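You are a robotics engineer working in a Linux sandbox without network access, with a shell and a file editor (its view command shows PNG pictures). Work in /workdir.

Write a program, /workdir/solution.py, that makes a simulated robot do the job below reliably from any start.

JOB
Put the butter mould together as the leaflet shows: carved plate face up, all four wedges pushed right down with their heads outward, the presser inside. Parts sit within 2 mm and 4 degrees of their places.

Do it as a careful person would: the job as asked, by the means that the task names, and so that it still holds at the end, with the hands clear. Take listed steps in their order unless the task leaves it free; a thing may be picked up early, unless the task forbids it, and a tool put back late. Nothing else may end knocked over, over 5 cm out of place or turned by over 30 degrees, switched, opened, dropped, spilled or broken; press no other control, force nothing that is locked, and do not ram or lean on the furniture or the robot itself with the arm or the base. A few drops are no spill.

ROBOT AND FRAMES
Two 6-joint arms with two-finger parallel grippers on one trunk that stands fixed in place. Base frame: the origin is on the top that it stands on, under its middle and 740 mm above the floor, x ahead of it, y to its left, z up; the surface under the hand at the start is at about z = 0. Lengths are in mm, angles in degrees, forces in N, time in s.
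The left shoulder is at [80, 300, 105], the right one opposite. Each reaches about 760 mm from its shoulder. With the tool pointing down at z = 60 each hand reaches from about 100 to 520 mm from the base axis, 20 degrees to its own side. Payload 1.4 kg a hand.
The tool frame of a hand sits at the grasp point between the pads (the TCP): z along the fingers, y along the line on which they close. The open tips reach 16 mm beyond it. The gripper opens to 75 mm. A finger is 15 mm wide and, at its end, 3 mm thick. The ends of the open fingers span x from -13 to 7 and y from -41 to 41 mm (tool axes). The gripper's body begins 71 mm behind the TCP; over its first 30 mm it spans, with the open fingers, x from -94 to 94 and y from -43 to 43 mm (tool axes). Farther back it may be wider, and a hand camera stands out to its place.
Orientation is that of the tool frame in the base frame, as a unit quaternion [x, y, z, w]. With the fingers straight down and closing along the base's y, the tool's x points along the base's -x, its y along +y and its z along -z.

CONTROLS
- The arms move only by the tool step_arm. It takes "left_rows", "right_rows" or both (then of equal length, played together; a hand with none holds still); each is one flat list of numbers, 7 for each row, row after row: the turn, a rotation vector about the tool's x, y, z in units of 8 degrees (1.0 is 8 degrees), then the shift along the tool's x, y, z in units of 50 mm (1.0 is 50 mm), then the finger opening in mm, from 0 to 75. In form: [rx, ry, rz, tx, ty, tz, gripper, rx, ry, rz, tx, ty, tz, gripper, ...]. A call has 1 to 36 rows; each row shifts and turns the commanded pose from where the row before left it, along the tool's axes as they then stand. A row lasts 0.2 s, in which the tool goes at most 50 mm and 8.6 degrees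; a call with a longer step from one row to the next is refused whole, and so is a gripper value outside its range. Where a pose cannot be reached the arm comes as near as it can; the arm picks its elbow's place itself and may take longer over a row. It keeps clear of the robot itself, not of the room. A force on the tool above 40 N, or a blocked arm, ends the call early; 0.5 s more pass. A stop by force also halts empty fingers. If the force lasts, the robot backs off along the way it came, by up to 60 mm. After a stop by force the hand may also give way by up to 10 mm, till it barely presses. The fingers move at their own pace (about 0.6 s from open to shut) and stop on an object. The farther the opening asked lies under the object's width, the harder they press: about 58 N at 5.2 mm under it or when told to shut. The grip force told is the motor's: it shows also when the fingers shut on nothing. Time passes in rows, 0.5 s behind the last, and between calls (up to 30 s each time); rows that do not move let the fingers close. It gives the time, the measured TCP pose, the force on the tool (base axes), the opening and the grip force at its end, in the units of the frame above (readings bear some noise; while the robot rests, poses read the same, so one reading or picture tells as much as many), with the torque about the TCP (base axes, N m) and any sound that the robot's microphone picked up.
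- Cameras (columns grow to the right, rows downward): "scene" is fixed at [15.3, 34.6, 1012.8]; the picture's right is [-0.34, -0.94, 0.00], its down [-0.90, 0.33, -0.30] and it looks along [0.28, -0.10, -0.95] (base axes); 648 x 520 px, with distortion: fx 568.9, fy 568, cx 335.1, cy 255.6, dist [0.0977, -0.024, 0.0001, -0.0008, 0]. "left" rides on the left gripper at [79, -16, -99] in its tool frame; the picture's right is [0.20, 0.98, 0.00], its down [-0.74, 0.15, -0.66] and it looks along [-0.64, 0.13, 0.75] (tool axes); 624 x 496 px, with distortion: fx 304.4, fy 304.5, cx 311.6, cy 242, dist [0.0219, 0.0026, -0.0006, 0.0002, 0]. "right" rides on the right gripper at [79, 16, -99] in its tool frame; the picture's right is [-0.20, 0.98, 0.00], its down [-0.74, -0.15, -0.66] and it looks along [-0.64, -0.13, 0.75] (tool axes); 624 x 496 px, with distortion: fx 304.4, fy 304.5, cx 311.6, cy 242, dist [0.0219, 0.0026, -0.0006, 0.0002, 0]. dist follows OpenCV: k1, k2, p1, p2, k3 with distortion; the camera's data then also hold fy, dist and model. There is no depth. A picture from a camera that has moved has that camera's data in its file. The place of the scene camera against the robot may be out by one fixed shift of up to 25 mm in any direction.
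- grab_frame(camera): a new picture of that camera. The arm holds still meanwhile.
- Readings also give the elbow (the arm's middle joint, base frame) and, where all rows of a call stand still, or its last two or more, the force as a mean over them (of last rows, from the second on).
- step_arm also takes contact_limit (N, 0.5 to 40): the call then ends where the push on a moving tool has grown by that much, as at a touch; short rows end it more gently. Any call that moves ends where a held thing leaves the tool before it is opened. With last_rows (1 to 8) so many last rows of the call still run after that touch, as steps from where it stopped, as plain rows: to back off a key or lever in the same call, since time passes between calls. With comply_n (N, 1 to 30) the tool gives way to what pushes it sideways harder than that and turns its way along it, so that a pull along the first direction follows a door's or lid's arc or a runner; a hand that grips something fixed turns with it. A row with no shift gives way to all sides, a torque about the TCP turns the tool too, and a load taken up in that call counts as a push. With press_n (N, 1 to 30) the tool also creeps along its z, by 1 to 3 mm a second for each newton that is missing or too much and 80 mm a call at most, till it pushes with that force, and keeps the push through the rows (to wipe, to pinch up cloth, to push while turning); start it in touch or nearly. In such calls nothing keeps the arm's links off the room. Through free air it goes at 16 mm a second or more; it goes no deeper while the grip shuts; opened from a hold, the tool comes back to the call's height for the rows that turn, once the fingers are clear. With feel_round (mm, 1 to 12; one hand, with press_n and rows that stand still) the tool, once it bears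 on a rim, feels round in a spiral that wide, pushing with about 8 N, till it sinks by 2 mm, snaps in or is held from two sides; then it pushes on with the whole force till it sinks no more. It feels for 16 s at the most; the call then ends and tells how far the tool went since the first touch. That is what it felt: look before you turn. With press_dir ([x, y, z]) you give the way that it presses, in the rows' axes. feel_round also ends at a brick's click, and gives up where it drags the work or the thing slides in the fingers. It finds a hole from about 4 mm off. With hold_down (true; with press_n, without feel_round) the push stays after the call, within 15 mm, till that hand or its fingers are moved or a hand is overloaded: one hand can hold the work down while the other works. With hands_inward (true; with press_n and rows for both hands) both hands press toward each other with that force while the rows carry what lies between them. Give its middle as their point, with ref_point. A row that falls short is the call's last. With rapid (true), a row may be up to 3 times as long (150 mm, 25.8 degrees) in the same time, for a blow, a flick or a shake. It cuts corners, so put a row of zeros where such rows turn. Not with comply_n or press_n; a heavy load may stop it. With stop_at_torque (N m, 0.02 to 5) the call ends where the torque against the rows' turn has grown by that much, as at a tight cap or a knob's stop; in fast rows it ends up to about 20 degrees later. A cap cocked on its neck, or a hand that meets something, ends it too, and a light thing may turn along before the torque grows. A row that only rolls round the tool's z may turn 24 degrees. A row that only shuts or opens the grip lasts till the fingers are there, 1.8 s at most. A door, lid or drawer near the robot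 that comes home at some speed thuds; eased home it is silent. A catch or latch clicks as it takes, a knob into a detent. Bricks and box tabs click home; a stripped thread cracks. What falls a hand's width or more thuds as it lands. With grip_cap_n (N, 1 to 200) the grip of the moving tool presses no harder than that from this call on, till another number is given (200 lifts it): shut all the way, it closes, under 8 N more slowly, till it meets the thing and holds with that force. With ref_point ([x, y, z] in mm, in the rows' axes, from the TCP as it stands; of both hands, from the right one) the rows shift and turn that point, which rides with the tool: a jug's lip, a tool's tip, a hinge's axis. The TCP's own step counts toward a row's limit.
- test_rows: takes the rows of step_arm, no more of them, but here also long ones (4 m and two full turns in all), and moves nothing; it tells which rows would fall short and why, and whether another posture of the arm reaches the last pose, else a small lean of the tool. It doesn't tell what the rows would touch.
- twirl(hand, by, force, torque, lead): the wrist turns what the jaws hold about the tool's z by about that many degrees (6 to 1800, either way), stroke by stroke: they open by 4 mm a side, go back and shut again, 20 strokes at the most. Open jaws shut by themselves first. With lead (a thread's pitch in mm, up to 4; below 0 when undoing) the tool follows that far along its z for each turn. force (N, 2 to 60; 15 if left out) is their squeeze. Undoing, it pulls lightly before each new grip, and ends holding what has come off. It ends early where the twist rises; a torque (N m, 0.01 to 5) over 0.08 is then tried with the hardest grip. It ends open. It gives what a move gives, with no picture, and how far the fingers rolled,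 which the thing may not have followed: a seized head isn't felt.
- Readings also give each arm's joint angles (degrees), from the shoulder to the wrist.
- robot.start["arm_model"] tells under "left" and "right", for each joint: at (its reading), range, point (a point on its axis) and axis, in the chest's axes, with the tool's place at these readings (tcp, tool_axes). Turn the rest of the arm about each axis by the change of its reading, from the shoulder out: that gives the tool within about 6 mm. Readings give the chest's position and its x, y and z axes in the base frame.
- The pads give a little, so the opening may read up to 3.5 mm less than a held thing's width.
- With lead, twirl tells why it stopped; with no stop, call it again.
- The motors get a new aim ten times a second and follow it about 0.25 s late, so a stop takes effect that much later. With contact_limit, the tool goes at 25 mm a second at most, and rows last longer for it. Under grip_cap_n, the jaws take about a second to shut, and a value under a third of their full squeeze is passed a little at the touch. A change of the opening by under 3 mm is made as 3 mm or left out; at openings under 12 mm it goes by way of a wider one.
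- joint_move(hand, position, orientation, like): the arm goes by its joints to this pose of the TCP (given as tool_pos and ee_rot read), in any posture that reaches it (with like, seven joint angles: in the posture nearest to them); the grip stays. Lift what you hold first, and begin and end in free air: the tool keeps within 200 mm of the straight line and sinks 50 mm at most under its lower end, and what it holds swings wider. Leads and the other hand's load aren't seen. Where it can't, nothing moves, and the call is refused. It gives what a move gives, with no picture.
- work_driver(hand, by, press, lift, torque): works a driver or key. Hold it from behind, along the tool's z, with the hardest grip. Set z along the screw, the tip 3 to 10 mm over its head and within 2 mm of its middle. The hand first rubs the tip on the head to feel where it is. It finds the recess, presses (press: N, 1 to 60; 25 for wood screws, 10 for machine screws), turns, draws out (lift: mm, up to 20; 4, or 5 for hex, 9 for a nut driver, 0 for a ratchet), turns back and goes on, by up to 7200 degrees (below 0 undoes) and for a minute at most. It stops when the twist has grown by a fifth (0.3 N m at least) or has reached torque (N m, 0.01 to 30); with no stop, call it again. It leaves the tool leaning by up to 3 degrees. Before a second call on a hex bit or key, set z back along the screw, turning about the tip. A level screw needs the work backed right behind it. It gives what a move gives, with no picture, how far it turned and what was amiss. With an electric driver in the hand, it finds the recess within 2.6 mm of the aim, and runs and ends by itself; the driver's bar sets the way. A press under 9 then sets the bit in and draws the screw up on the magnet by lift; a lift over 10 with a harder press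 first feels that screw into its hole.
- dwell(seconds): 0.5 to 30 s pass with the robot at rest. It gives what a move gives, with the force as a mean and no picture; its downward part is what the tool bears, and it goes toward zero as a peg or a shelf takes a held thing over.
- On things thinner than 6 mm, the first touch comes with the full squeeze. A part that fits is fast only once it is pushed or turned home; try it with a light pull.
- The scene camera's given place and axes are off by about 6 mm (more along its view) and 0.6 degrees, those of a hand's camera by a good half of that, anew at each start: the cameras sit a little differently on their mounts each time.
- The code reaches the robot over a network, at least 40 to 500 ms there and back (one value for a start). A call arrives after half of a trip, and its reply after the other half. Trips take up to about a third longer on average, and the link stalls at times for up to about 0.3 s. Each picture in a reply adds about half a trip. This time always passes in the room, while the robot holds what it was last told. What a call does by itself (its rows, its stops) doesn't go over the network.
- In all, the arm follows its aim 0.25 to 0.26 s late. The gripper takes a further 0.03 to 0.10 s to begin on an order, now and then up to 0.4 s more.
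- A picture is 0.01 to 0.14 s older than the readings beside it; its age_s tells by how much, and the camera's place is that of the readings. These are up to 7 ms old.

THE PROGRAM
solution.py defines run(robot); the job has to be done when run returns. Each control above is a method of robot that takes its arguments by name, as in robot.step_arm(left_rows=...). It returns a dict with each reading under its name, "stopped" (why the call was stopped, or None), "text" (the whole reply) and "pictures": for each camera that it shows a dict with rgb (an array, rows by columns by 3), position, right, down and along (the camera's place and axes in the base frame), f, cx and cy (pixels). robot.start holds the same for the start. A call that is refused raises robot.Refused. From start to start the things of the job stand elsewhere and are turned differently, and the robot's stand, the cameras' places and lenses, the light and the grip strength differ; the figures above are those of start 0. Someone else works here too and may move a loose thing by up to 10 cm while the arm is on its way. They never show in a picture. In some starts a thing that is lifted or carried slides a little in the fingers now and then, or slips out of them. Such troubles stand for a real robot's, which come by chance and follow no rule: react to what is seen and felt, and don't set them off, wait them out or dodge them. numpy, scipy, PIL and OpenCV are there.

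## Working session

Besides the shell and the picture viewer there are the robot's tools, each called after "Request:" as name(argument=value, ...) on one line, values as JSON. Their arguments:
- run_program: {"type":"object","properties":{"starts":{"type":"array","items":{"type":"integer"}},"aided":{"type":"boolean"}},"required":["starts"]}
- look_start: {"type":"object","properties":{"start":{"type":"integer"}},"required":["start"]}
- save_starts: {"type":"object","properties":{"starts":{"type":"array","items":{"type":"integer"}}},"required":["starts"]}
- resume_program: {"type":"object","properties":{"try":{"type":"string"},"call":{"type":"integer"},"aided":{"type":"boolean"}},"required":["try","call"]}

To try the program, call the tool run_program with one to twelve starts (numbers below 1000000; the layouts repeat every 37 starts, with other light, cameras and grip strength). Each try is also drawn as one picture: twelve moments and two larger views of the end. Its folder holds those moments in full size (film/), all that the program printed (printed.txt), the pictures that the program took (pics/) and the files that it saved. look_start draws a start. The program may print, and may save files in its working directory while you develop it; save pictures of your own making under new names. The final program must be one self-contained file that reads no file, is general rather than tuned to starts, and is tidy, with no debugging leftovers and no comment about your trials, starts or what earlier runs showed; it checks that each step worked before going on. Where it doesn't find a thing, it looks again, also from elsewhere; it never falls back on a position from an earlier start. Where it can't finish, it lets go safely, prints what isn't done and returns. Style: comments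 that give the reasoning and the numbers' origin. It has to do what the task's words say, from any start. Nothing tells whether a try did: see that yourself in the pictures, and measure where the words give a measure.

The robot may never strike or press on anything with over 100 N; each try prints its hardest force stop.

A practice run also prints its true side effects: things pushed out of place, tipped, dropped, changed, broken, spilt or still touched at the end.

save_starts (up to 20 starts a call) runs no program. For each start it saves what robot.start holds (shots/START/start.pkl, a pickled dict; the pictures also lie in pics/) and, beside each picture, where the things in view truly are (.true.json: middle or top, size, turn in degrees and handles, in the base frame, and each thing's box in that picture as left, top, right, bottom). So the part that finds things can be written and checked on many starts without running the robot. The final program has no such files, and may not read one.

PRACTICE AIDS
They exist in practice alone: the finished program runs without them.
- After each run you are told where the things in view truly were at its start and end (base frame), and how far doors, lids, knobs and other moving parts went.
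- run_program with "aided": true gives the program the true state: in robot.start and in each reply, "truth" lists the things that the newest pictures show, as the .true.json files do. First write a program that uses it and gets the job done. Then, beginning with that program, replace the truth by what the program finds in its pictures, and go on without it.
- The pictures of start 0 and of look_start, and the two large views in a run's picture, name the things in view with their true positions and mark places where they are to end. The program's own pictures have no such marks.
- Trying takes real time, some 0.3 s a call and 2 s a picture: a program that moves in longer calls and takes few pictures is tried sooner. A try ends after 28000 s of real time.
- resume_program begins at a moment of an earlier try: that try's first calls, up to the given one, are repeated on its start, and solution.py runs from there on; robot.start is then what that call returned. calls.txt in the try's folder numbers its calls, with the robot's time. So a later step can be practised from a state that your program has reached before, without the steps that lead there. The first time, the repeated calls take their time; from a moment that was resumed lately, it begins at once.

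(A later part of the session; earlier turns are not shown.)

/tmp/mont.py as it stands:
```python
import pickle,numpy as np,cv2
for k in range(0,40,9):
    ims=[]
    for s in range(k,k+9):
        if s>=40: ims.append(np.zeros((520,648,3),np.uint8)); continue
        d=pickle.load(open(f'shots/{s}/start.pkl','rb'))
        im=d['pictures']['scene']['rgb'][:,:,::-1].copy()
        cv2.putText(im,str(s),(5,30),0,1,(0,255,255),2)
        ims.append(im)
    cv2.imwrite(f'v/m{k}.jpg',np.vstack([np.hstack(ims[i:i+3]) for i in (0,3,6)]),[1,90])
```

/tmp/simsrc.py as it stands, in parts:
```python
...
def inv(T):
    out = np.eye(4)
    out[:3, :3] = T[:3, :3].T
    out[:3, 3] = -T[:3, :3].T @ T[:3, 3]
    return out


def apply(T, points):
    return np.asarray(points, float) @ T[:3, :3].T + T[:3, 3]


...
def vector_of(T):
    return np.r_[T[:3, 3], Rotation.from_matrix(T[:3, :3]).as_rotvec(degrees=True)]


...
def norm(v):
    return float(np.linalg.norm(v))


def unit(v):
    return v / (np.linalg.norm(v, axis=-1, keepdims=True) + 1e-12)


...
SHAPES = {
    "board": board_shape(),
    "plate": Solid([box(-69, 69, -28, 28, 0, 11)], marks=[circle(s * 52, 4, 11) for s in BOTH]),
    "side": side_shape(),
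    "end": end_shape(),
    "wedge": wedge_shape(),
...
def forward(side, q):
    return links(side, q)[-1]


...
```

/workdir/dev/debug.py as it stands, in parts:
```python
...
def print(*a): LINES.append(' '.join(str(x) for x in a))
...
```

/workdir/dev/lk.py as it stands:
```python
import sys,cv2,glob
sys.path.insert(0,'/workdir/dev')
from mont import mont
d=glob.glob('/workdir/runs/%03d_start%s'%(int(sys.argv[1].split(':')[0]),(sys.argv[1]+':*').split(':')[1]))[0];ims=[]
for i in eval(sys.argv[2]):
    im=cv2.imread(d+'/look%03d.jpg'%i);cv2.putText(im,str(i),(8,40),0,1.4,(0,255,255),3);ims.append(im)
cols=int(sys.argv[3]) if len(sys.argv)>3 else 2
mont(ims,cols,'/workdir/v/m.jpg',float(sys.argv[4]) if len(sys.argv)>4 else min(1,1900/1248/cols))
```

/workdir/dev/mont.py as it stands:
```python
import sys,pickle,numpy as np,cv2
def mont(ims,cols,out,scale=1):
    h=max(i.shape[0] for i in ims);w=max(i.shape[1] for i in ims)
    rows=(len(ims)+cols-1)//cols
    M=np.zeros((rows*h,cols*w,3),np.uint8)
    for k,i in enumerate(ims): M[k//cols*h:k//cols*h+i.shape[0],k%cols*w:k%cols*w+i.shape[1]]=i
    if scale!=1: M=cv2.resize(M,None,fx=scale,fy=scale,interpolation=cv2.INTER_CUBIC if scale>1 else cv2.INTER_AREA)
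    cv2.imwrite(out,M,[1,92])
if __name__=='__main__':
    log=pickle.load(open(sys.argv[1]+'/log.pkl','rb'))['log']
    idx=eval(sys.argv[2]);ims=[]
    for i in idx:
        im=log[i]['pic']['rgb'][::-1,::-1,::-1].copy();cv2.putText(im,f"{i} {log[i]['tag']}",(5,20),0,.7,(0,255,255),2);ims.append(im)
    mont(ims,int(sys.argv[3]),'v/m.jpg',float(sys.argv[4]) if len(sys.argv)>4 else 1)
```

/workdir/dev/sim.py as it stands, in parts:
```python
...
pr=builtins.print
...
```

```bash
cd /workdir/dev; cat > mv.py <<'EOF'
import sys; sys.path.insert(0,'/workdir/dev')
from sim import *
def show(d, cond):
    M=pickle.load(open(glob.glob('/workdir/runs/'+d)[0]+'/moves.pkl','rb'))
    for m in M:
        if cond(m):
            e=forward(m['side'],m['q'])[:3,3]-forward(m['side'],m['want'])[:3,3]
            pr(m['call'],m['side'][0],m['who'][:14].ljust(14),(m['load'] or '')[:3].ljust(3),'q-aim',m['q']-m['aim'],'droop',m['droop'].round(1),'err',e.round(1),'F',m['force'])
if __name__=='__main__': show(sys.argv[1], eval('lambda m:'+sys.argv[2]))
EOF
python3 mv.py 015_start9 "100<m['call']<150 and (m['settle'] or m['shaking'])"; echo; python3 mv.py 015_start0 "m['settle'] and 40<m['call']<140"
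```

```text
104 l sink bring     end q-aim [ 0.1  -0.12  0.5  -0.32 -0.07 -0.19] droop [-0.  -0.  -0.1  0.2  0.1  0.1] err [-0.2  1.5 -1.2] F [ 0.3 -0.1 -0.9]
106 l move bring     end q-aim [ 0.1  -0.06  0.31 -0.17 -0.03 -0.11] droop [-0.1  0.1 -0.5  0.3  0.1  0.2] err [ 0.2 -0.2  0.6] F [-0.1  0.  -1.6]
108 l move slide_on  end q-aim [-0.44 -0.21  0.24  0.25 -0.61  0.72] droop [-0.1  0.1 -0.3  0.2  0.   0.1] err [-4.7 -1.3  1.1] F [-1.   0.1 -0.3]
110 l move slide_on  end q-aim [-0.08 -0.08  0.24  0.5  -1.34  0.32] droop [-0.1  0.1 -0.3  0.2  0.   0.1] err [-5.4 -1.2  0.6] F [-1.  -0.1  0.3]
112 l move slide_on  end q-aim [-0.43 -0.14  0.01  0.65 -0.88  0.62] droop [-0.1  0.1 -0.3  0.2  0.   0.1] err [-5.4 -1.8  1.7] F [-0.4 -0.8  1.4]
114 l move slide_on  end q-aim [-0.38 -0.45  0.14  0.74 -1.39  0.68] droop [-0.1  0.1 -0.3  0.2  0.   0.1] err [-7.  -2.   2.5] F [-2.2  0.6  0.4]
117 l move recover   end q-aim [ 0.05 -0.08  0.63 -0.34  0.38 -0.08] droop [-0.1  0.1 -0.3  0.2  0.   0.1] err [ 0.5  1.2 -1.3] F [-0.2  1.8 -2.1]
122 l sink bring     end q-aim [-0.23 -0.07  0.37 -0.25  0.13  0.11] droop [-0.1  0.1 -0.3  0.2  0.   0.1] err [-1.  -0.5 -0.3] F [ 0.1  1.3 -0.4]
124 l move bring     end q-aim [-0.05 -0.08  0.28 -0.15  0.    0.01] droop [ 0.2  0.1 -0.4  0.2 -0.1 -0.1] err [0.5 0.2 0.5] F [-0.2 -0.7 -0.5]
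126 l move slide_on  end q-aim [-0.33 -0.4   0.27  0.39 -1.23  0.74] droop [ 0.   0.1 -0.3  0.2 -0.  -0. ] err [-5.7 -1.1  1.5] F [-0.4 -0.7 -0.2]
128 l move slide_on  end q-aim [-0.85 -0.35  0.25  0.8  -1.86  1.56] droop [ 0.   0.1 -0.3  0.2 -0.  -0. ] err [-10.4  -3.3   1.6] F [-1.1 -0.8  2.8]
130 l move slide_on  end q-aim [-0.5  -0.51  0.33  0.52 -1.75  1.23] droop [ 0.   0.1 -0.3  0.2 -0.  -0. ] err [-8.1 -2.7  1.7] F [-2.2 -2.1  1.8]
132 l move slide_on  end q-aim [-0.46 -0.26  0.06  0.83 -1.87  1.17] droop [ 0.   0.1 -0.3  0.2 -0.  -0. ] err [-8.2 -2.9  2. ] F [-1.4  0.6  1.4]
135 l move recover   end q-aim [ 0.31 -0.36  1.02 -0.44  0.66 -0.05] droop [ 0.   0.1 -0.3  0.2 -0.  -0. ] err [ 1.9  3.6 -2.2] F [-0.7 -1.8 -0.8]
140 l sink bring     end q-aim [ 0.24 -0.11  0.34 -0.14  0.01 -0.11] droop [ 0.   0.1 -0.3  0.2 -0.  -0. ] err [ 1.   0.9 -0.1] F [-0.5  0.2 -1.1]
142 l move bring     end q-aim [ 0.21 -0.38  0.43 -0.03 -0.1  -0.19] droop [-0.2  0.1 -0.3  0.1 -0.   0.1] err [-0.7  0.6  0.7] F [ 0.   0.  -0.7]
144 l move bring     end q-aim [ 0.03 -0.09  0.16  0.17  0.1   0.07] droop [-0.2  0.4 -0.4  0.   0.1  0.2] err [-0.1 -0.5  0. ] F [-0.1 -0.8 -0.8]
146 l move slide_on  end q-aim [-0.28 -0.81  0.42  0.61 -1.72  0.64] droop [-0.   0.1 -0.2 -0.2 -0.1 -0.1] err [-7.6 -1.4  2. ] F [-2.4 -0.9  3.3]
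149 l move recover   end q-aim [ 0.4   0.13  0.78 -0.37 -0.12 -0.49] droop [-0.   0.1 -0.2 -0.2 -0.1 -0.1] err [ 0.8  1.3 -3.6] F [-0.3  0.6 -1.5]

44 l sink approach      q-aim [ 0.11 -0.08  0.11  0.18  0.05 -0.08] droop [-0.   0.1 -0.2  0.2 -0.1 -0.1] err [-0.8  0.4  0.4] F [-0.3  0.2  0.9]
52 l sink bring     sid q-aim [-0.01  0.34  0.51  0.13  0.12 -0.07] droop [-0.1  0.1 -0.1 -0.2 -0.   0.1] err [-1.5  0.6 -5.1] F [ 0.3 -0.8 -1.2]
54 l move bring     sid q-aim [-0.05  0.28  1.29 -0.52 -0.07 -0.04] droop [ 0.  -0.3 -0.5 -0.1 -0.1  0.1] err [-0.9 -0.3 -3. ] F [-0.6 -0.9 -1.4]
56 l move bring     sid q-aim [ 0.06  0.21  0.94 -0.22  0.08 -0.07] droop [ 0.  -0.3 -1.3  0.5  0.1  0. ] err [1.1 0.8 2.1] F [-2.4  3.2 -2.1]
58 l move bring     sid q-aim [0.04 0.2  0.49 0.08 0.11 0.23] droop [-0.1 -0.2 -0.9  0.2 -0.1  0.1] err [ 0.  -0.5  2.2] F [-1.5  0.2 -2.3]
71 l sink approach      q-aim [-0.15 -0.02  0.36 -0.23  0.08  0.08] droop [-0.  -0.2 -0.5 -0.1 -0.1 -0.2] err [ 1.3 -1.9  1.5] F [0.4 0.7 0.3]
79 l sink bring     sid q-aim [ 0.02  0.21  0.78  0.13  0.5  -0.07] droop [ 0.1  0.  -0.4  0.2 -0.1 -0.1] err [-0.3  3.9 -4.9] F [ 1.7 -2.3 -0.1]
81 l move bring     sid q-aim [0.03 0.44 0.83 0.07 0.55 0.1 ] droop [-0.  -0.2 -0.8 -0.1 -0.5  0.1] err [-0.   0.2 -2.2] F [ 0.6 -0.2 -1.9]
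83 l move bring     sid q-aim [ 0.12  0.47  0.92 -0.01  0.27 -0.12] droop [-0.  -0.4 -0.8 -0.1 -0.5 -0.1] err [ 0.2  0.  -0.5] F [-0.8 -0.3 -0.6]
96 l sink approach      q-aim [ 0.06 -0.17  0.43 -0.32  0.12 -0.03] droop [-0.1 -0.5 -0.9  0.  -0.3  0.1] err [ 3.4 -1.8  6.6] F [ 0.1 -0.1  1. ]
104 l sink bring     end q-aim [ 0.18  0.06  0.73 -0.34 -0.02 -0.06] droop [-0.1  0.2 -0.4  0.3 -0.1  0. ] err [-0.8  1.1 -2.8] F [-1.4  1.2 -0.6]
106 l move bring     end q-aim [ 0.27  0.15  0.38 -0.13 -0.15 -0.1 ] droop [-0.2 -0.1 -0.7  0.3  0.   0.1] err [ 0.6 -0.1  0.9] F [ 0.3  1.2 -0.4]
108 l move bring     end q-aim [ 0.06  0.3   0.36 -0.22  0.1   0.  ] droop [-0.3 -0.2 -0.4  0.1  0.1  0.1] err [-0.1 -0.9 -0.9] F [ 0.6 -1.3 -0.4]
124 r sink approach      q-aim [ 0.05 -0.09  0.35 -0.03 -0.13  0.05] droop [-0.  -0.3 -0.4  0.2 -0.2  0.1] err [ 0.3 -0.4  3.7] F [2.8 2.2 0.2]
132 r sink bring     end q-aim [-0.    0.14  0.29  0.61 -0.04  0.06] droop [-0.   0.1 -0.3  0.   0.1 -0.1] err [-1.8 -0.9 -2.4] F [-0.3 -0.3 -0.8]
134 r move bring     end q-aim [-0.09  0.21  0.31  0.39  0.23  0.17] droop [ 0.  -0.1 -0.3 -0.6  0.  -0.1] err [ 0.6  0.4 -0.2] F [0.5 0.2 0.9]
```

```bash
cd /workdir/dev; grep "look" ../runs/015_start9/debug.txt | sed -n '30,40p' | cut -c1-200; python3 lk.py 15:9 "[38,39,40,41]" 2 1
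```

```text
  look 34 l call 82 (0.4s) boa 87/1.00 pla 90/0.97 sid 147/0.97 end 61/0.92 end 14/1.00 rac 434/0.93 blo 54/0.98 | sid 137/0.96
  look 35 l call 84 (0.3s) boa 57/1.00 pla 94/0.95 sid 148/0.99 end 60/0.93 end 15/0.73 rac 435/0.94 blo 59/0.97 | sid 137/0.94
  look 36 l call 91 (0.6s) boa 137/0.99 pla 120/0.96 sid 183/0.96 end 120/0.91 rac 449/0.91 wed 48/0.96 blo 87/0.98 | sid 181/0.78 | REJ sid 160/0.78
  look 37 l call 93 (0.2s) end 181/0.91 end 189/0.95 rac 782/0.88
  look 38 l call 95 (0.2s) end 167/0.92 end 206/0.87 rac 729/0.86
  look 39 l call 97 (0.2s) end 156/0.92 end 215/0.87 rac 606/0.83
  look 40 l call 101 (0.2s) end 180/0.93 rac 668/0.86 | end 141/0.91
  look 41 l call 103 (0.6s) boa 256/0.97 pla 111/0.86 sid 210/0.69 sid 193/0.91 wed 15/1.00 blo 48/0.94 pre 40/0.95 | end 142/0.85 | REJ end 142/0.87 | REJ end 142/0.87
  look 42 l call 105 (0.6s) boa 211/0.94 pla 94/0.88 sid 150/0.85 sid 177/0.93 blo 20/0.75 | end 142/0.85 | REJ end 142/0.85 | REJ end 141/0.87
  look 43 l call 107 (0.6s) boa 212/0.99 pla 94/0.88 sid 137/0.87 sid 155/0.90 blo 13/1.00 | end 143/0.85 | REJ end 140/0.85 | REJ end 141/0.86
  look 44 l call 109 (0.6s) boa 206/1.00 pla 94/0.85 sid 120/0.91 sid 151/0.91 | end 144/0.90 | REJ end 143/0.90 | REJ end 143/0.90
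```

View /workdir/v/m.jpg

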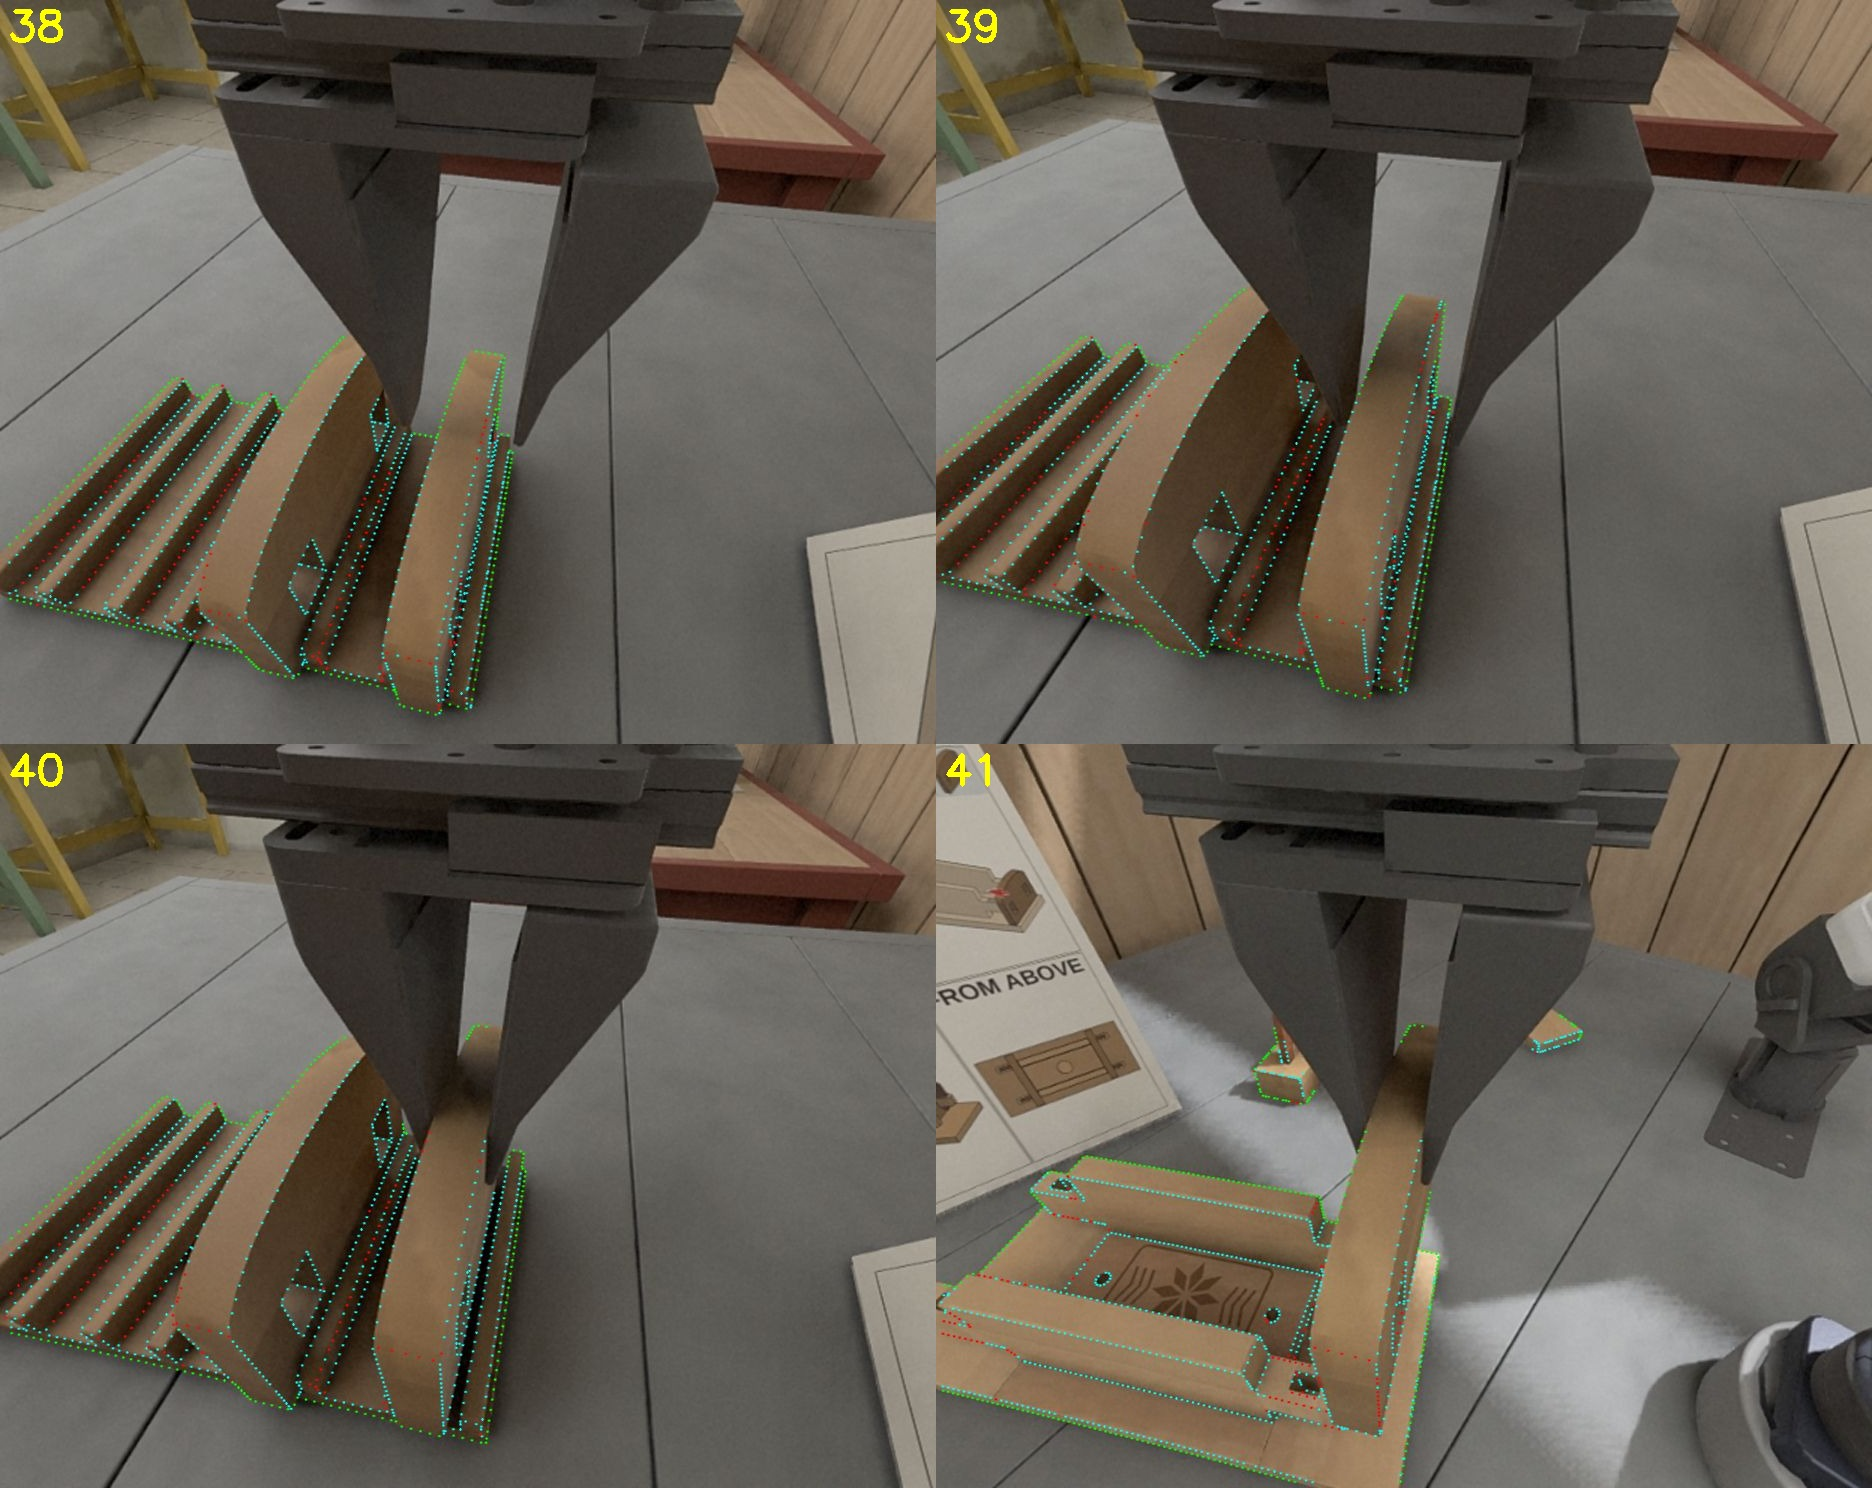

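```bash
cd /workdir/dev; cat > bias.py <<'EOF'
import sys; sys.path.insert(0,'/workdir/dev')
from sim import *
NAMES={'mould board':'board','carved plate':'plate','mould side':'side','arched mould end':'end','wedge':'wedge','butter presser':'presser','wedge block':'block','drying rack':'rack'}
def true_mid(truth,kind,near):
    c=[np.array(t['centre'],float) for t in truth if NAMES.get(t['name'])==kind]
    if not c: return None
    c=min(c,key=lambda c:norm(c-near)); return c if norm(c-near)<25 else None
if __name__=='__main__':
  for d in sorted(glob.glob('/workdir/runs/'+sys.argv[1])):
    log=pickle.load(open(d+'/log.pkl','rb')); last=None; acc=[]
    for L in log:
        held=[(k,T) for k,T,h in L['things'] if h]
        B=[T for k,T,h in L['things'] if k=='board']
        if not held or not B or not L['truth']: continue
        k,T=held[0]; m=apply(T,SHAPES[k].middle); b=apply(B[0],SHAPES['board'].middle)
        if norm((m-b)[:2])>140 or T[2,3]>105: continue
        tm,tb=true_mid(L['truth'],k,m),true_mid(L['truth'],'board',b)
        if tm is None or tb is None: continue
        e=(m-b)-(tm-tb); ray=unit(m-L['camera'][:3,3])
        if last and (last[0]!=k or L['n']>last[1]+2): acc.append(row)
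        row='%s n%d e(board) %s along %.1f  board z err along %.1f'%(k,L['n'],(e@B[0][:3,:3]).round(1),e@ray,0); last=(k,L['n'])
    pr(d); pr('\n'.join(r[:-22] for r in acc+[row]) if last else '')
EOF
python3 bias.py "015_*"; python3 - <<'EOF'
import pickle
log=pickle.load(open('/workdir/runs/015_start0/log.pkl','rb'))
print(log[60]['truth'][:3])
EOF
```

```text
/workdir/runs/015_start0
plate n16 e(board) [ 0.6 -0.4  0. ] along -0.4 
side n26 e(board) [1.3 0.2 0.5] along 0.7 
side n35 e(board) [-0.6 -0.2  0.8] along -0.9 
end n46 e(board) [ 0.4 -0.1  0.6] along -0.6 
end n56 e(board) [ 0.6  1.1 -0. ] along 1.1 
wedge n69 e(board) [ 3.4  1.2 -1.3] along 2.8 
wedge n78 e(board) [-0.1 -0.7  0.4] along -0.3 
wedge n86 e(board) [1.4 1.4 0. ] along -0.8 
wedge n96 e(board) [ 1.  -0.4  0.9] along -1.3 
presser n126 e(board) [0.4 0.  1.9] along -1.3 
/workdir/runs/015_start2
plate n16 e(board) [-0.1 -0.3  0.1] along 0.1 
side n24 e(board) [ 1.2 -0.  -0.7] along -0.2 
side n33 e(board) [-2.2 -0.2 -0.3] along 1.7 
end n50 e(board) [-0.6 -3.1  0.3] along 1.6 
end n60 e(board) [-0.5  2.9  0.3] along -2.2 
wedge n70 e(board) [1.  4.1 0.7] along -0.5 
wedge n80 e(board) [-1.5  4.4  0.4] along -2.0 
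wedge n88 e(board) [ 1.8 -4.2 -0.6] along 1.4 
wedge n96 e(board) [-1.5 -4.4  1.2] along -2.3 
presser n152 e(board) [-0.7 -1.1  3.3] along -1.4 
/workdir/runs/015_start4

/workdir/runs/015_start9
plate n18 e(board) [-0.7  0.1 -0.4] along 0.7 
side n26 e(board) [-0.5 -0.1 -0.7] along 0.9 
side n35 e(board) [-1.1  0.3  0.4] along 0.4 
end n99 e(board) [0.9 2.5 1.7] along 0.1 
[{'name': 'mould board', 'centre': [395.0, -61.0, 12.0], 'size': [270.0, 124.0, 24.0], 'yaw': -89.0, 'tilt': 0, 'foot_top_z': [0.0, 24.0]}, {'name': 'carved plate', 'centre': [395.0, -61.0, 22.0], 'size': [138.0, 56.0, 11.0], 'yaw': -89.0, 'tilt': 0, 'foot_top_z': [16.0, 27.0]}, {'name': 'mould side', 'centre': [358.0, -61.0, 46.0], 'size': [220.0, 15.0, 70.0], 'yaw': -89.0, 'tilt': 0, 'foot_top_z': [11.0, 81.0]}]
```

```bash
cd /workdir/dev; grep -n "" ../runs/015_start2/debug.txt | sed -n '/PLAN.*presser/,$p' | head -42 | cut -c1-220; python3 lk.py 15:2 "[116,117,119,121]" 2 1
```

```text
240:PLAN c309 t578 presser right lean 40 width 28 from [ 235.27 -334.67    0.  ] to board [ 0.  0. 27.] cost 5.3
241:  look 114 r call 312 (0.8s) REJ boa 85/0.99 sid 44/0.73 sid 50/0.76 end 38/0.89 end 117/0.94 wed 8/0.88 wed 6/1.00 wed 48/0.77 wed 48/0.69 pre 88/0.61 blo 145/1.00 | boa 86/0.99 pla 1/1.00 sid 46/0.74 sid 54/0.76 en
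242:  look 115 r call 314 (0.4s) boa 86/0.97 sid 38/0.63 sid 43/0.79 end 31/1.00 end 110/0.93 wed 8/0.88 wed 5/1.00 wed 47/0.91 wed 41/0.88 pre 141/0.80 blo 131/0.98
243:  look 116 r call 316 (0.3s) boa 81/0.96 sid 35/0.57 sid 27/0.85 end 24/1.00 end 98/0.89 wed 5/1.00 wed 4/1.00 wed 45/0.98 wed 30/0.80 pre 186/0.88 blo 47/0.91
244:  grasped gap 26.3 err [ 0.66  0.    0.99  0.    0.13 -0.  ]
245:  look 117 r call 320 (0.4s) boa 81/0.98 sid 35/0.71 sid 29/0.72 end 27/1.00 end 104/0.93 wed 4/1.00 wed 5/1.00 wed 47/0.91 wed 33/0.91 blo 66/0.95 | pre 183/0.89 | REJ pre 181/0.89 | REJ pre 180/0.88
246:  lifted c320 t600 err [ 1.33 -0.23 -0.02 -0.5   0.02  0.86]
247:  look 118 r call 322 (1.1s) REJ pla 3/0.00 sid 48/0.83 end 51/0.80 wed 27/0.44 rac 589/0.44 | pla 3/0.00 sid 49/0.80 end 50/0.80 wed 25/0.52 | REJ rac 595/0.46 | REJ rac 571/0.54 | pre 181/0.88 | REJ pre 180/0.90 | 
248:  look 119 r call 324 (0.7s) REJ boa 3/1.00 pla 1/1.00 sid 68/0.79 end 64/0.73 wed 24/0.58 rac 552/0.34 | boa 4/1.00 pla 1/1.00 sid 65/0.75 end 64/0.75 wed 25/0.52 | REJ rac 554/0.32 | REJ rac 558/0.51 | pre 180/0.79
249:  look 120 r call 326 (0.9s) REJ pla 3/1.00 sid 55/0.76 end 61/0.74 wed 25/0.64 rac 567/0.31 | REJ pla 3/0.67 sid 56/0.79 end 60/0.68 wed 24/0.54 | pla 3/0.67 sid 56/0.79 end 60/0.68 wed 24/0.54 | REJ pla 3/1.00 sid 
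250:  brought c326 t613 [-0.08  0.28  0.14  0.15  1.32 -0.16] inhand [ 1.61 -0.24 -0.73 -0.11  1.44  1.02]
251:    lower_in [-0.08  0.28 69.14  0.15  1.32 -0.16]
252:    lower_in [ 2.28 -0.27 69.31 -0.32 -0.87 -0.13]
253:circle presser 3.0 z 69.3
254:  circled [ 2.83 -1.51 66.94  0.08 -0.37 -0.19] [0.6 2.2 0.6]
255:    lower_in [ 2.83 -1.51 66.94  0.08 -0.37 -0.19]
256:circle presser 4.0 z 66.9
257:  circled [ 2.29  0.19 60.62  0.24  0.09  0.12] [ 1.1  2.5 -0.6]
258:    lower_in [ 2.29  0.19 60.62  0.24  0.09  0.12]
259:    lower_in [ 2.22 -0.08 55.45  0.14 -0.56  0.08]
260:    lower_in [ 2.72  1.36 52.05  0.08 -0.49  0.26]
261:    lower_in [ 2.53  1.07 37.44  0.   -0.41  0.23]
262:    lower_in [ 2.84  0.56 20.68  0.1  -0.62 -0.09]
263:    lower_in [ 3.33  1.07  9.21  0.01 -0.81  0.13]
264:circle presser 3.0 z 9.2
265:  circled [ 2.72  1.42  9.58  0.41 -0.5   0.35] [-0.3 -1.2 -0.1]
266:    lower_in [ 2.72  1.42  9.58  0.41 -0.5   0.35]
267:circle presser 4.0 z 9.6
268:  circled [ 4.86  1.2   9.49  0.53 -0.79  0.21] [-0.1  2.6  0.4]
269:    lower_in [ 4.86  1.2   9.49  0.53 -0.79  0.21]
270:circle presser 5.0 z 9.5
271:  circled [ 5.55  1.16  9.16  0.25 -1.04  0.22] [0.9 1.4 0.5]
272:    lower_in [ 5.55  1.16  9.16  0.25 -1.04  0.22]
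273:circle presser 6.0 z 9.2
274:  circled [ 5.22  0.59  9.2   0.15 -0.88  0.01] [0.7 1.8 0.4]
275:    lower_in [ 5.22  0.59  9.2   0.15 -0.88  0.01]
276:SETBACK c338 t649 the presser does not go in
277:PLAN c342 t657 presser right lean 41 width 26.3 from [296.69 161.53 118.33] to board [ 0.  0. 27.] cost 0.8
278:  look 121 r call 344 (0.9s) REJ sid 33/0.70 end 41/0.80 wed 27/0.52 rac 613/0.37 | REJ sid 33/0.70 end 41/0.85 wed 27/0.59 | pla 3/1.00 sid 38/1.00 end 48/0.88 wed 24/0.88 | REJ rac 598/0.38 | rac 592/0.85 | REJ pre
279:  look 122 r call 346 (0.4s) pla 2/0.50 sid 50/0.92 end 59/0.83 wed 26/0.96 rac 560/0.86 | pre 178/0.86 | REJ pre 176/0.88 | REJ pre 176/0.87
280:  look 123 r call 348 (0.5s) pla 3/1.00 sid 46/0.93 end 56/0.82 wed 25/0.88 rac 567/0.88 | pre 178/0.83 | REJ pre 177/0.87 | REJ pre 177/0.87
281:  brought c348 t665 [-0.16 -0.71  0.3  -0.02  0.26 -0.01] inhand [-0.14  0.07  0.26  0.66  1.64  0.34]
```

View /workdir/v/m.jpg

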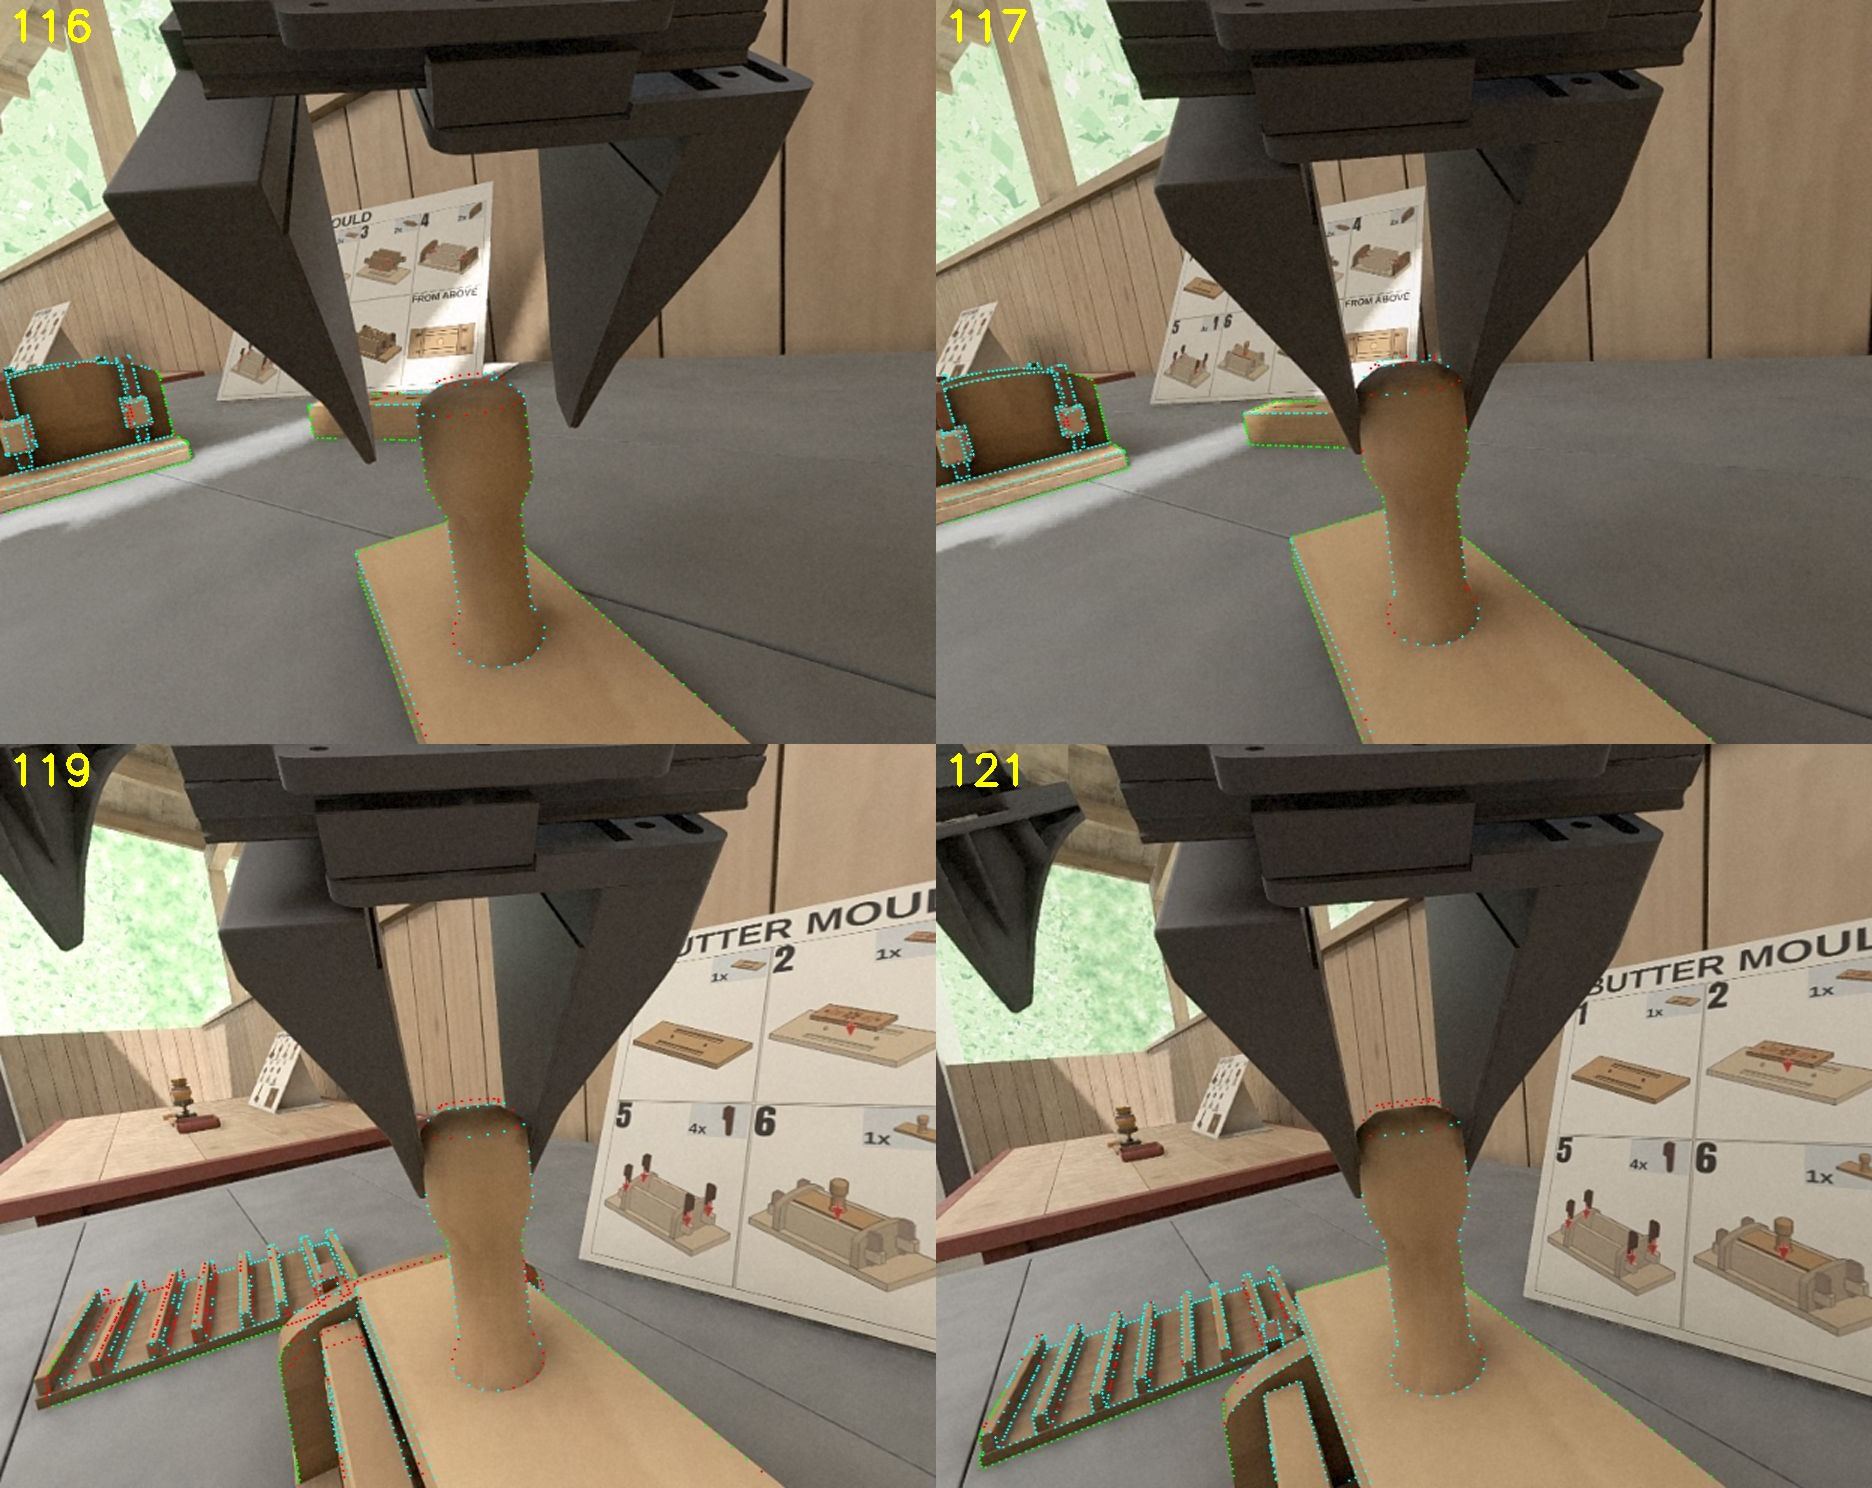

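```bash
cd /workdir/dev; cat > /tmp/a.py <<'EOF'
import sys; sys.path.insert(0,'/workdir/dev')
from bias import *
log=pickle.load(open('/workdir/runs/015_start2/log.pkl','rb'))
for L in log:
    if L['side']=='right' and (L['n']<126):
        B=[T for k,T,h in L['things'] if k=='board']; R=[T for k,T,h in L['things'] if k=='rack']
        held=[(k,T) for k,T,h in L['things'] if h]
        s=''
        if held and B:
            k,T=held[0]; m=apply(T,SHAPES[k].middle); tm=true_mid(L['truth'],k,m)
            s='%s dz %.1f'%(k,m[2]-tm[2]) if tm is not None else ''
        slack=vector_of(inv(forward('right',L['q']+L['offsets']))@L['camera']@inv(L['mount']))
        if L['n']>58 or L['n']<18: pr(L['n'],'q',L['q'].round(0),'off',L['offsets'].round(1),'slack',slack.round(1),'mount',L['mount'][:3,3].round(1),'B',B[0][:2,3].round(1) if B else '',s)
EOF
python3 /tmp/a.py | cut -c1-200 | awk 'NR<8 || NR%2==0 || NR>52'
```

```text
0 q [  7. -12. 100.  80.  28. -32.] off [0. 0. 0. 0. 0. 0.] slack [-0. -0.  0. -0. -0. -0.] mount [ 74.5  16.4 -93.7] B  
1 q [  7. -12. 100.  80.  28. -32.] off [-0.3  1.2 -0.4  2.  -0.1 -5.8] slack [-0.   0.  -0.   0.1  0.1  0.1] mount [ 74.4  16.5 -93.7] B  
2 q [-24. -29. 112.  83.  10. -16.] off [-0.3  1.2 -0.4  2.  -0.1 -5.8] slack [-0.  0. -0.  0.  0.  0.] mount [ 74.4  16.5 -93.7] B  
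3 q [-24. -29. 112.  83.  10. -16.] off [-0.6  0.7  1.5  2.5  1.7 -2.2] slack [ 0.3 -0.3  1.9  0.2  0.5  0.1] mount [ 74.3  16.5 -93.8] B  
4 q [  3.  14.  70.  81.  27. -25.] off [-0.7 -0.3  1.9  3.9  1.7 -1. ] slack [1.  0.  0.1 0.1 0.3 0.1] mount [ 74.4  16.4 -93.8] B  
5 q [  3.  14.  70.  81.  27. -25.] off [-0.7 -0.1  1.8  4.1  1.6 -1.2] slack [0.5 0.3 0.2 0.3 0.4 0.1] mount [ 74.3  16.4 -93.8] B  
62 q [21. 29. 62. 82. 10. 78.] off [-3.2  0.1  1.3  4.   1.1 -1. ] slack [ 1.3 -0.6 -1.1 -0.2  0.1 -0.1] mount [ 74.2  16.3 -94.1] B [298.3 165.5] 
63 q [22. 27. 72. 73.  9. 78.] off [-3.2  0.1  1.2  4.1  1.  -1. ] slack [ 0.8 -0.8 -0.7 -0.2  0.1 -0.1] mount [ 74.2  16.2 -94.1] B [298.1 165.4] 
65 q [23. 27. 72. 72.  7. 76.] off [-3.2  0.1  1.2  4.1  1.  -1. ] slack [ 0.2 -0.5 -0.6 -0.2  0.1 -0.1] mount [ 74.2  16.2 -94.1] B [298.1 165.3] wedge dz -1.3
67 q [68. 37. 49. 79.  2. 11.] off [-3.2  0.5  0.8  4.6  0.8 -0.7] slack [ 1.9  0.3  1.9  0.9  0.8 -0.5] mount [ 74.1  16.6 -94. ] B [298.1 167.2] wedge dz 0.8
69 q [68. 38. 48. 78.  2. 11.] off [-3.2  0.5  0.7  4.7  0.8 -0.7] slack [ 1.9 -0.1  1.9  0.9  0.7 -0.4] mount [ 74.1  16.6 -94. ] B [298.  167.4] wedge dz 1.0
71 q [68. 39. 46. 80.  2. 11.] off [-3.2  0.6  0.7  4.7  0.8 -0.6] slack [ 1.8 -0.2  1.8  0.8  0.6 -0.3] mount [ 74.1  16.7 -94. ] B [297.9 167.3] 
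73 q [19. 26. 76. 68. 29. 80.] off [-3.2  0.5  0.7  4.9  0.8 -0.6] slack [-0.7 -0.1 -1.   0.1 -0.2  0.2] mount [ 74.1  16.8 -93.9] B [297.7 166.3] 
75 q [20. 26. 77. 66. 27. 79.] off [-3.2  0.5  0.6  4.9  0.9 -0.6] slack [-0.4 -0.3 -1.   0.  -0.1  0.1] mount [ 74.1  16.8 -93.9] B [297.5 166.3] wedge dz -0.1
77 q [56. 20. 79. 48. 11. 20.] off [-3.2  0.5  0.6  4.9  0.8 -0.5] slack [ 1.5  0.7  0.8  0.4  0.4 -0.4] mount [ 74.1  16.9 -94. ] B [297.6 166.4] wedge dz 1.0
79 q [56. 21. 78. 47. 11. 20.] off [-3.1  0.5  0.6  4.9  0.8 -0.5] slack [ 1.5  0.8  0.8  0.4  0.4 -0.4] mount [ 74.1  16.9 -94. ] B [297.7 166.5] wedge dz 0.9
81 q [57. 21. 77. 48. 11. 20.] off [-3.2  0.5  0.6  4.9  0.8 -0.5] slack [ 1.6 -0.   0.8  0.5  0.4 -0.2] mount [ 74.   17.  -93.9] B [297.6 166.8] 
115 q [-30. -33. 133.  62.  37.  71.] off [-3.3  0.3  1.1  4.9  1.  -0.5] slack [-0.2 -1.2  2.3 -0.3 -1.   0.5] mount [ 74.2  17.1 -93.8] B [297.2 164.4] 
117 q [-31. -34. 137.  58.  36.  72.] off [-3.4  0.2  1.2  4.9  1.  -0.5] slack [-0.2 -0.8  2.4 -0.4 -0.9  0.3] mount [ 74.1  17.1 -93.4] B [297.1 164.1] presser dz 1.3
119 q [67. 31. 59. 45. -4. -1.] off [-3.3  0.1  1.2  4.8  0.9 -0.6] slack [-0.8  1.7 -0.7  0.  -0.2 -0.1] mount [ 74.1  17.  -93.3] B [297.6 164. ] presser dz 6.7
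121 q [66. 30. 56. 46. -3. -1.] off [-3.3  0.2  1.1  4.9  0.9 -0.5] slack [ 0.2  1.8  1.3  0.6  0.5 -0.7] mount [ 74.   17.1 -93.3] B [298.2 167.9] presser dz 4.6
123 q [66. 28. 66. 37. -3. -2.] off [-3.3  0.3  1.   5.   0.9 -0.4] slack [ 1.   1.7  2.   0.5  0.5 -0.7] mount [ 74.1  17.2 -93.3] B [298.4 167.3] presser dz 3.3
125 q [66. 27. 67. 36. -2. -2.] off [-3.3  0.3  1.   5.   0.9 -0.4] slack [ 1.4  1.7  2.   0.5  0.4 -0.7] mount [ 74.1  17.2 -93.3] B [298.6 167.3] presser dz 3.0
```

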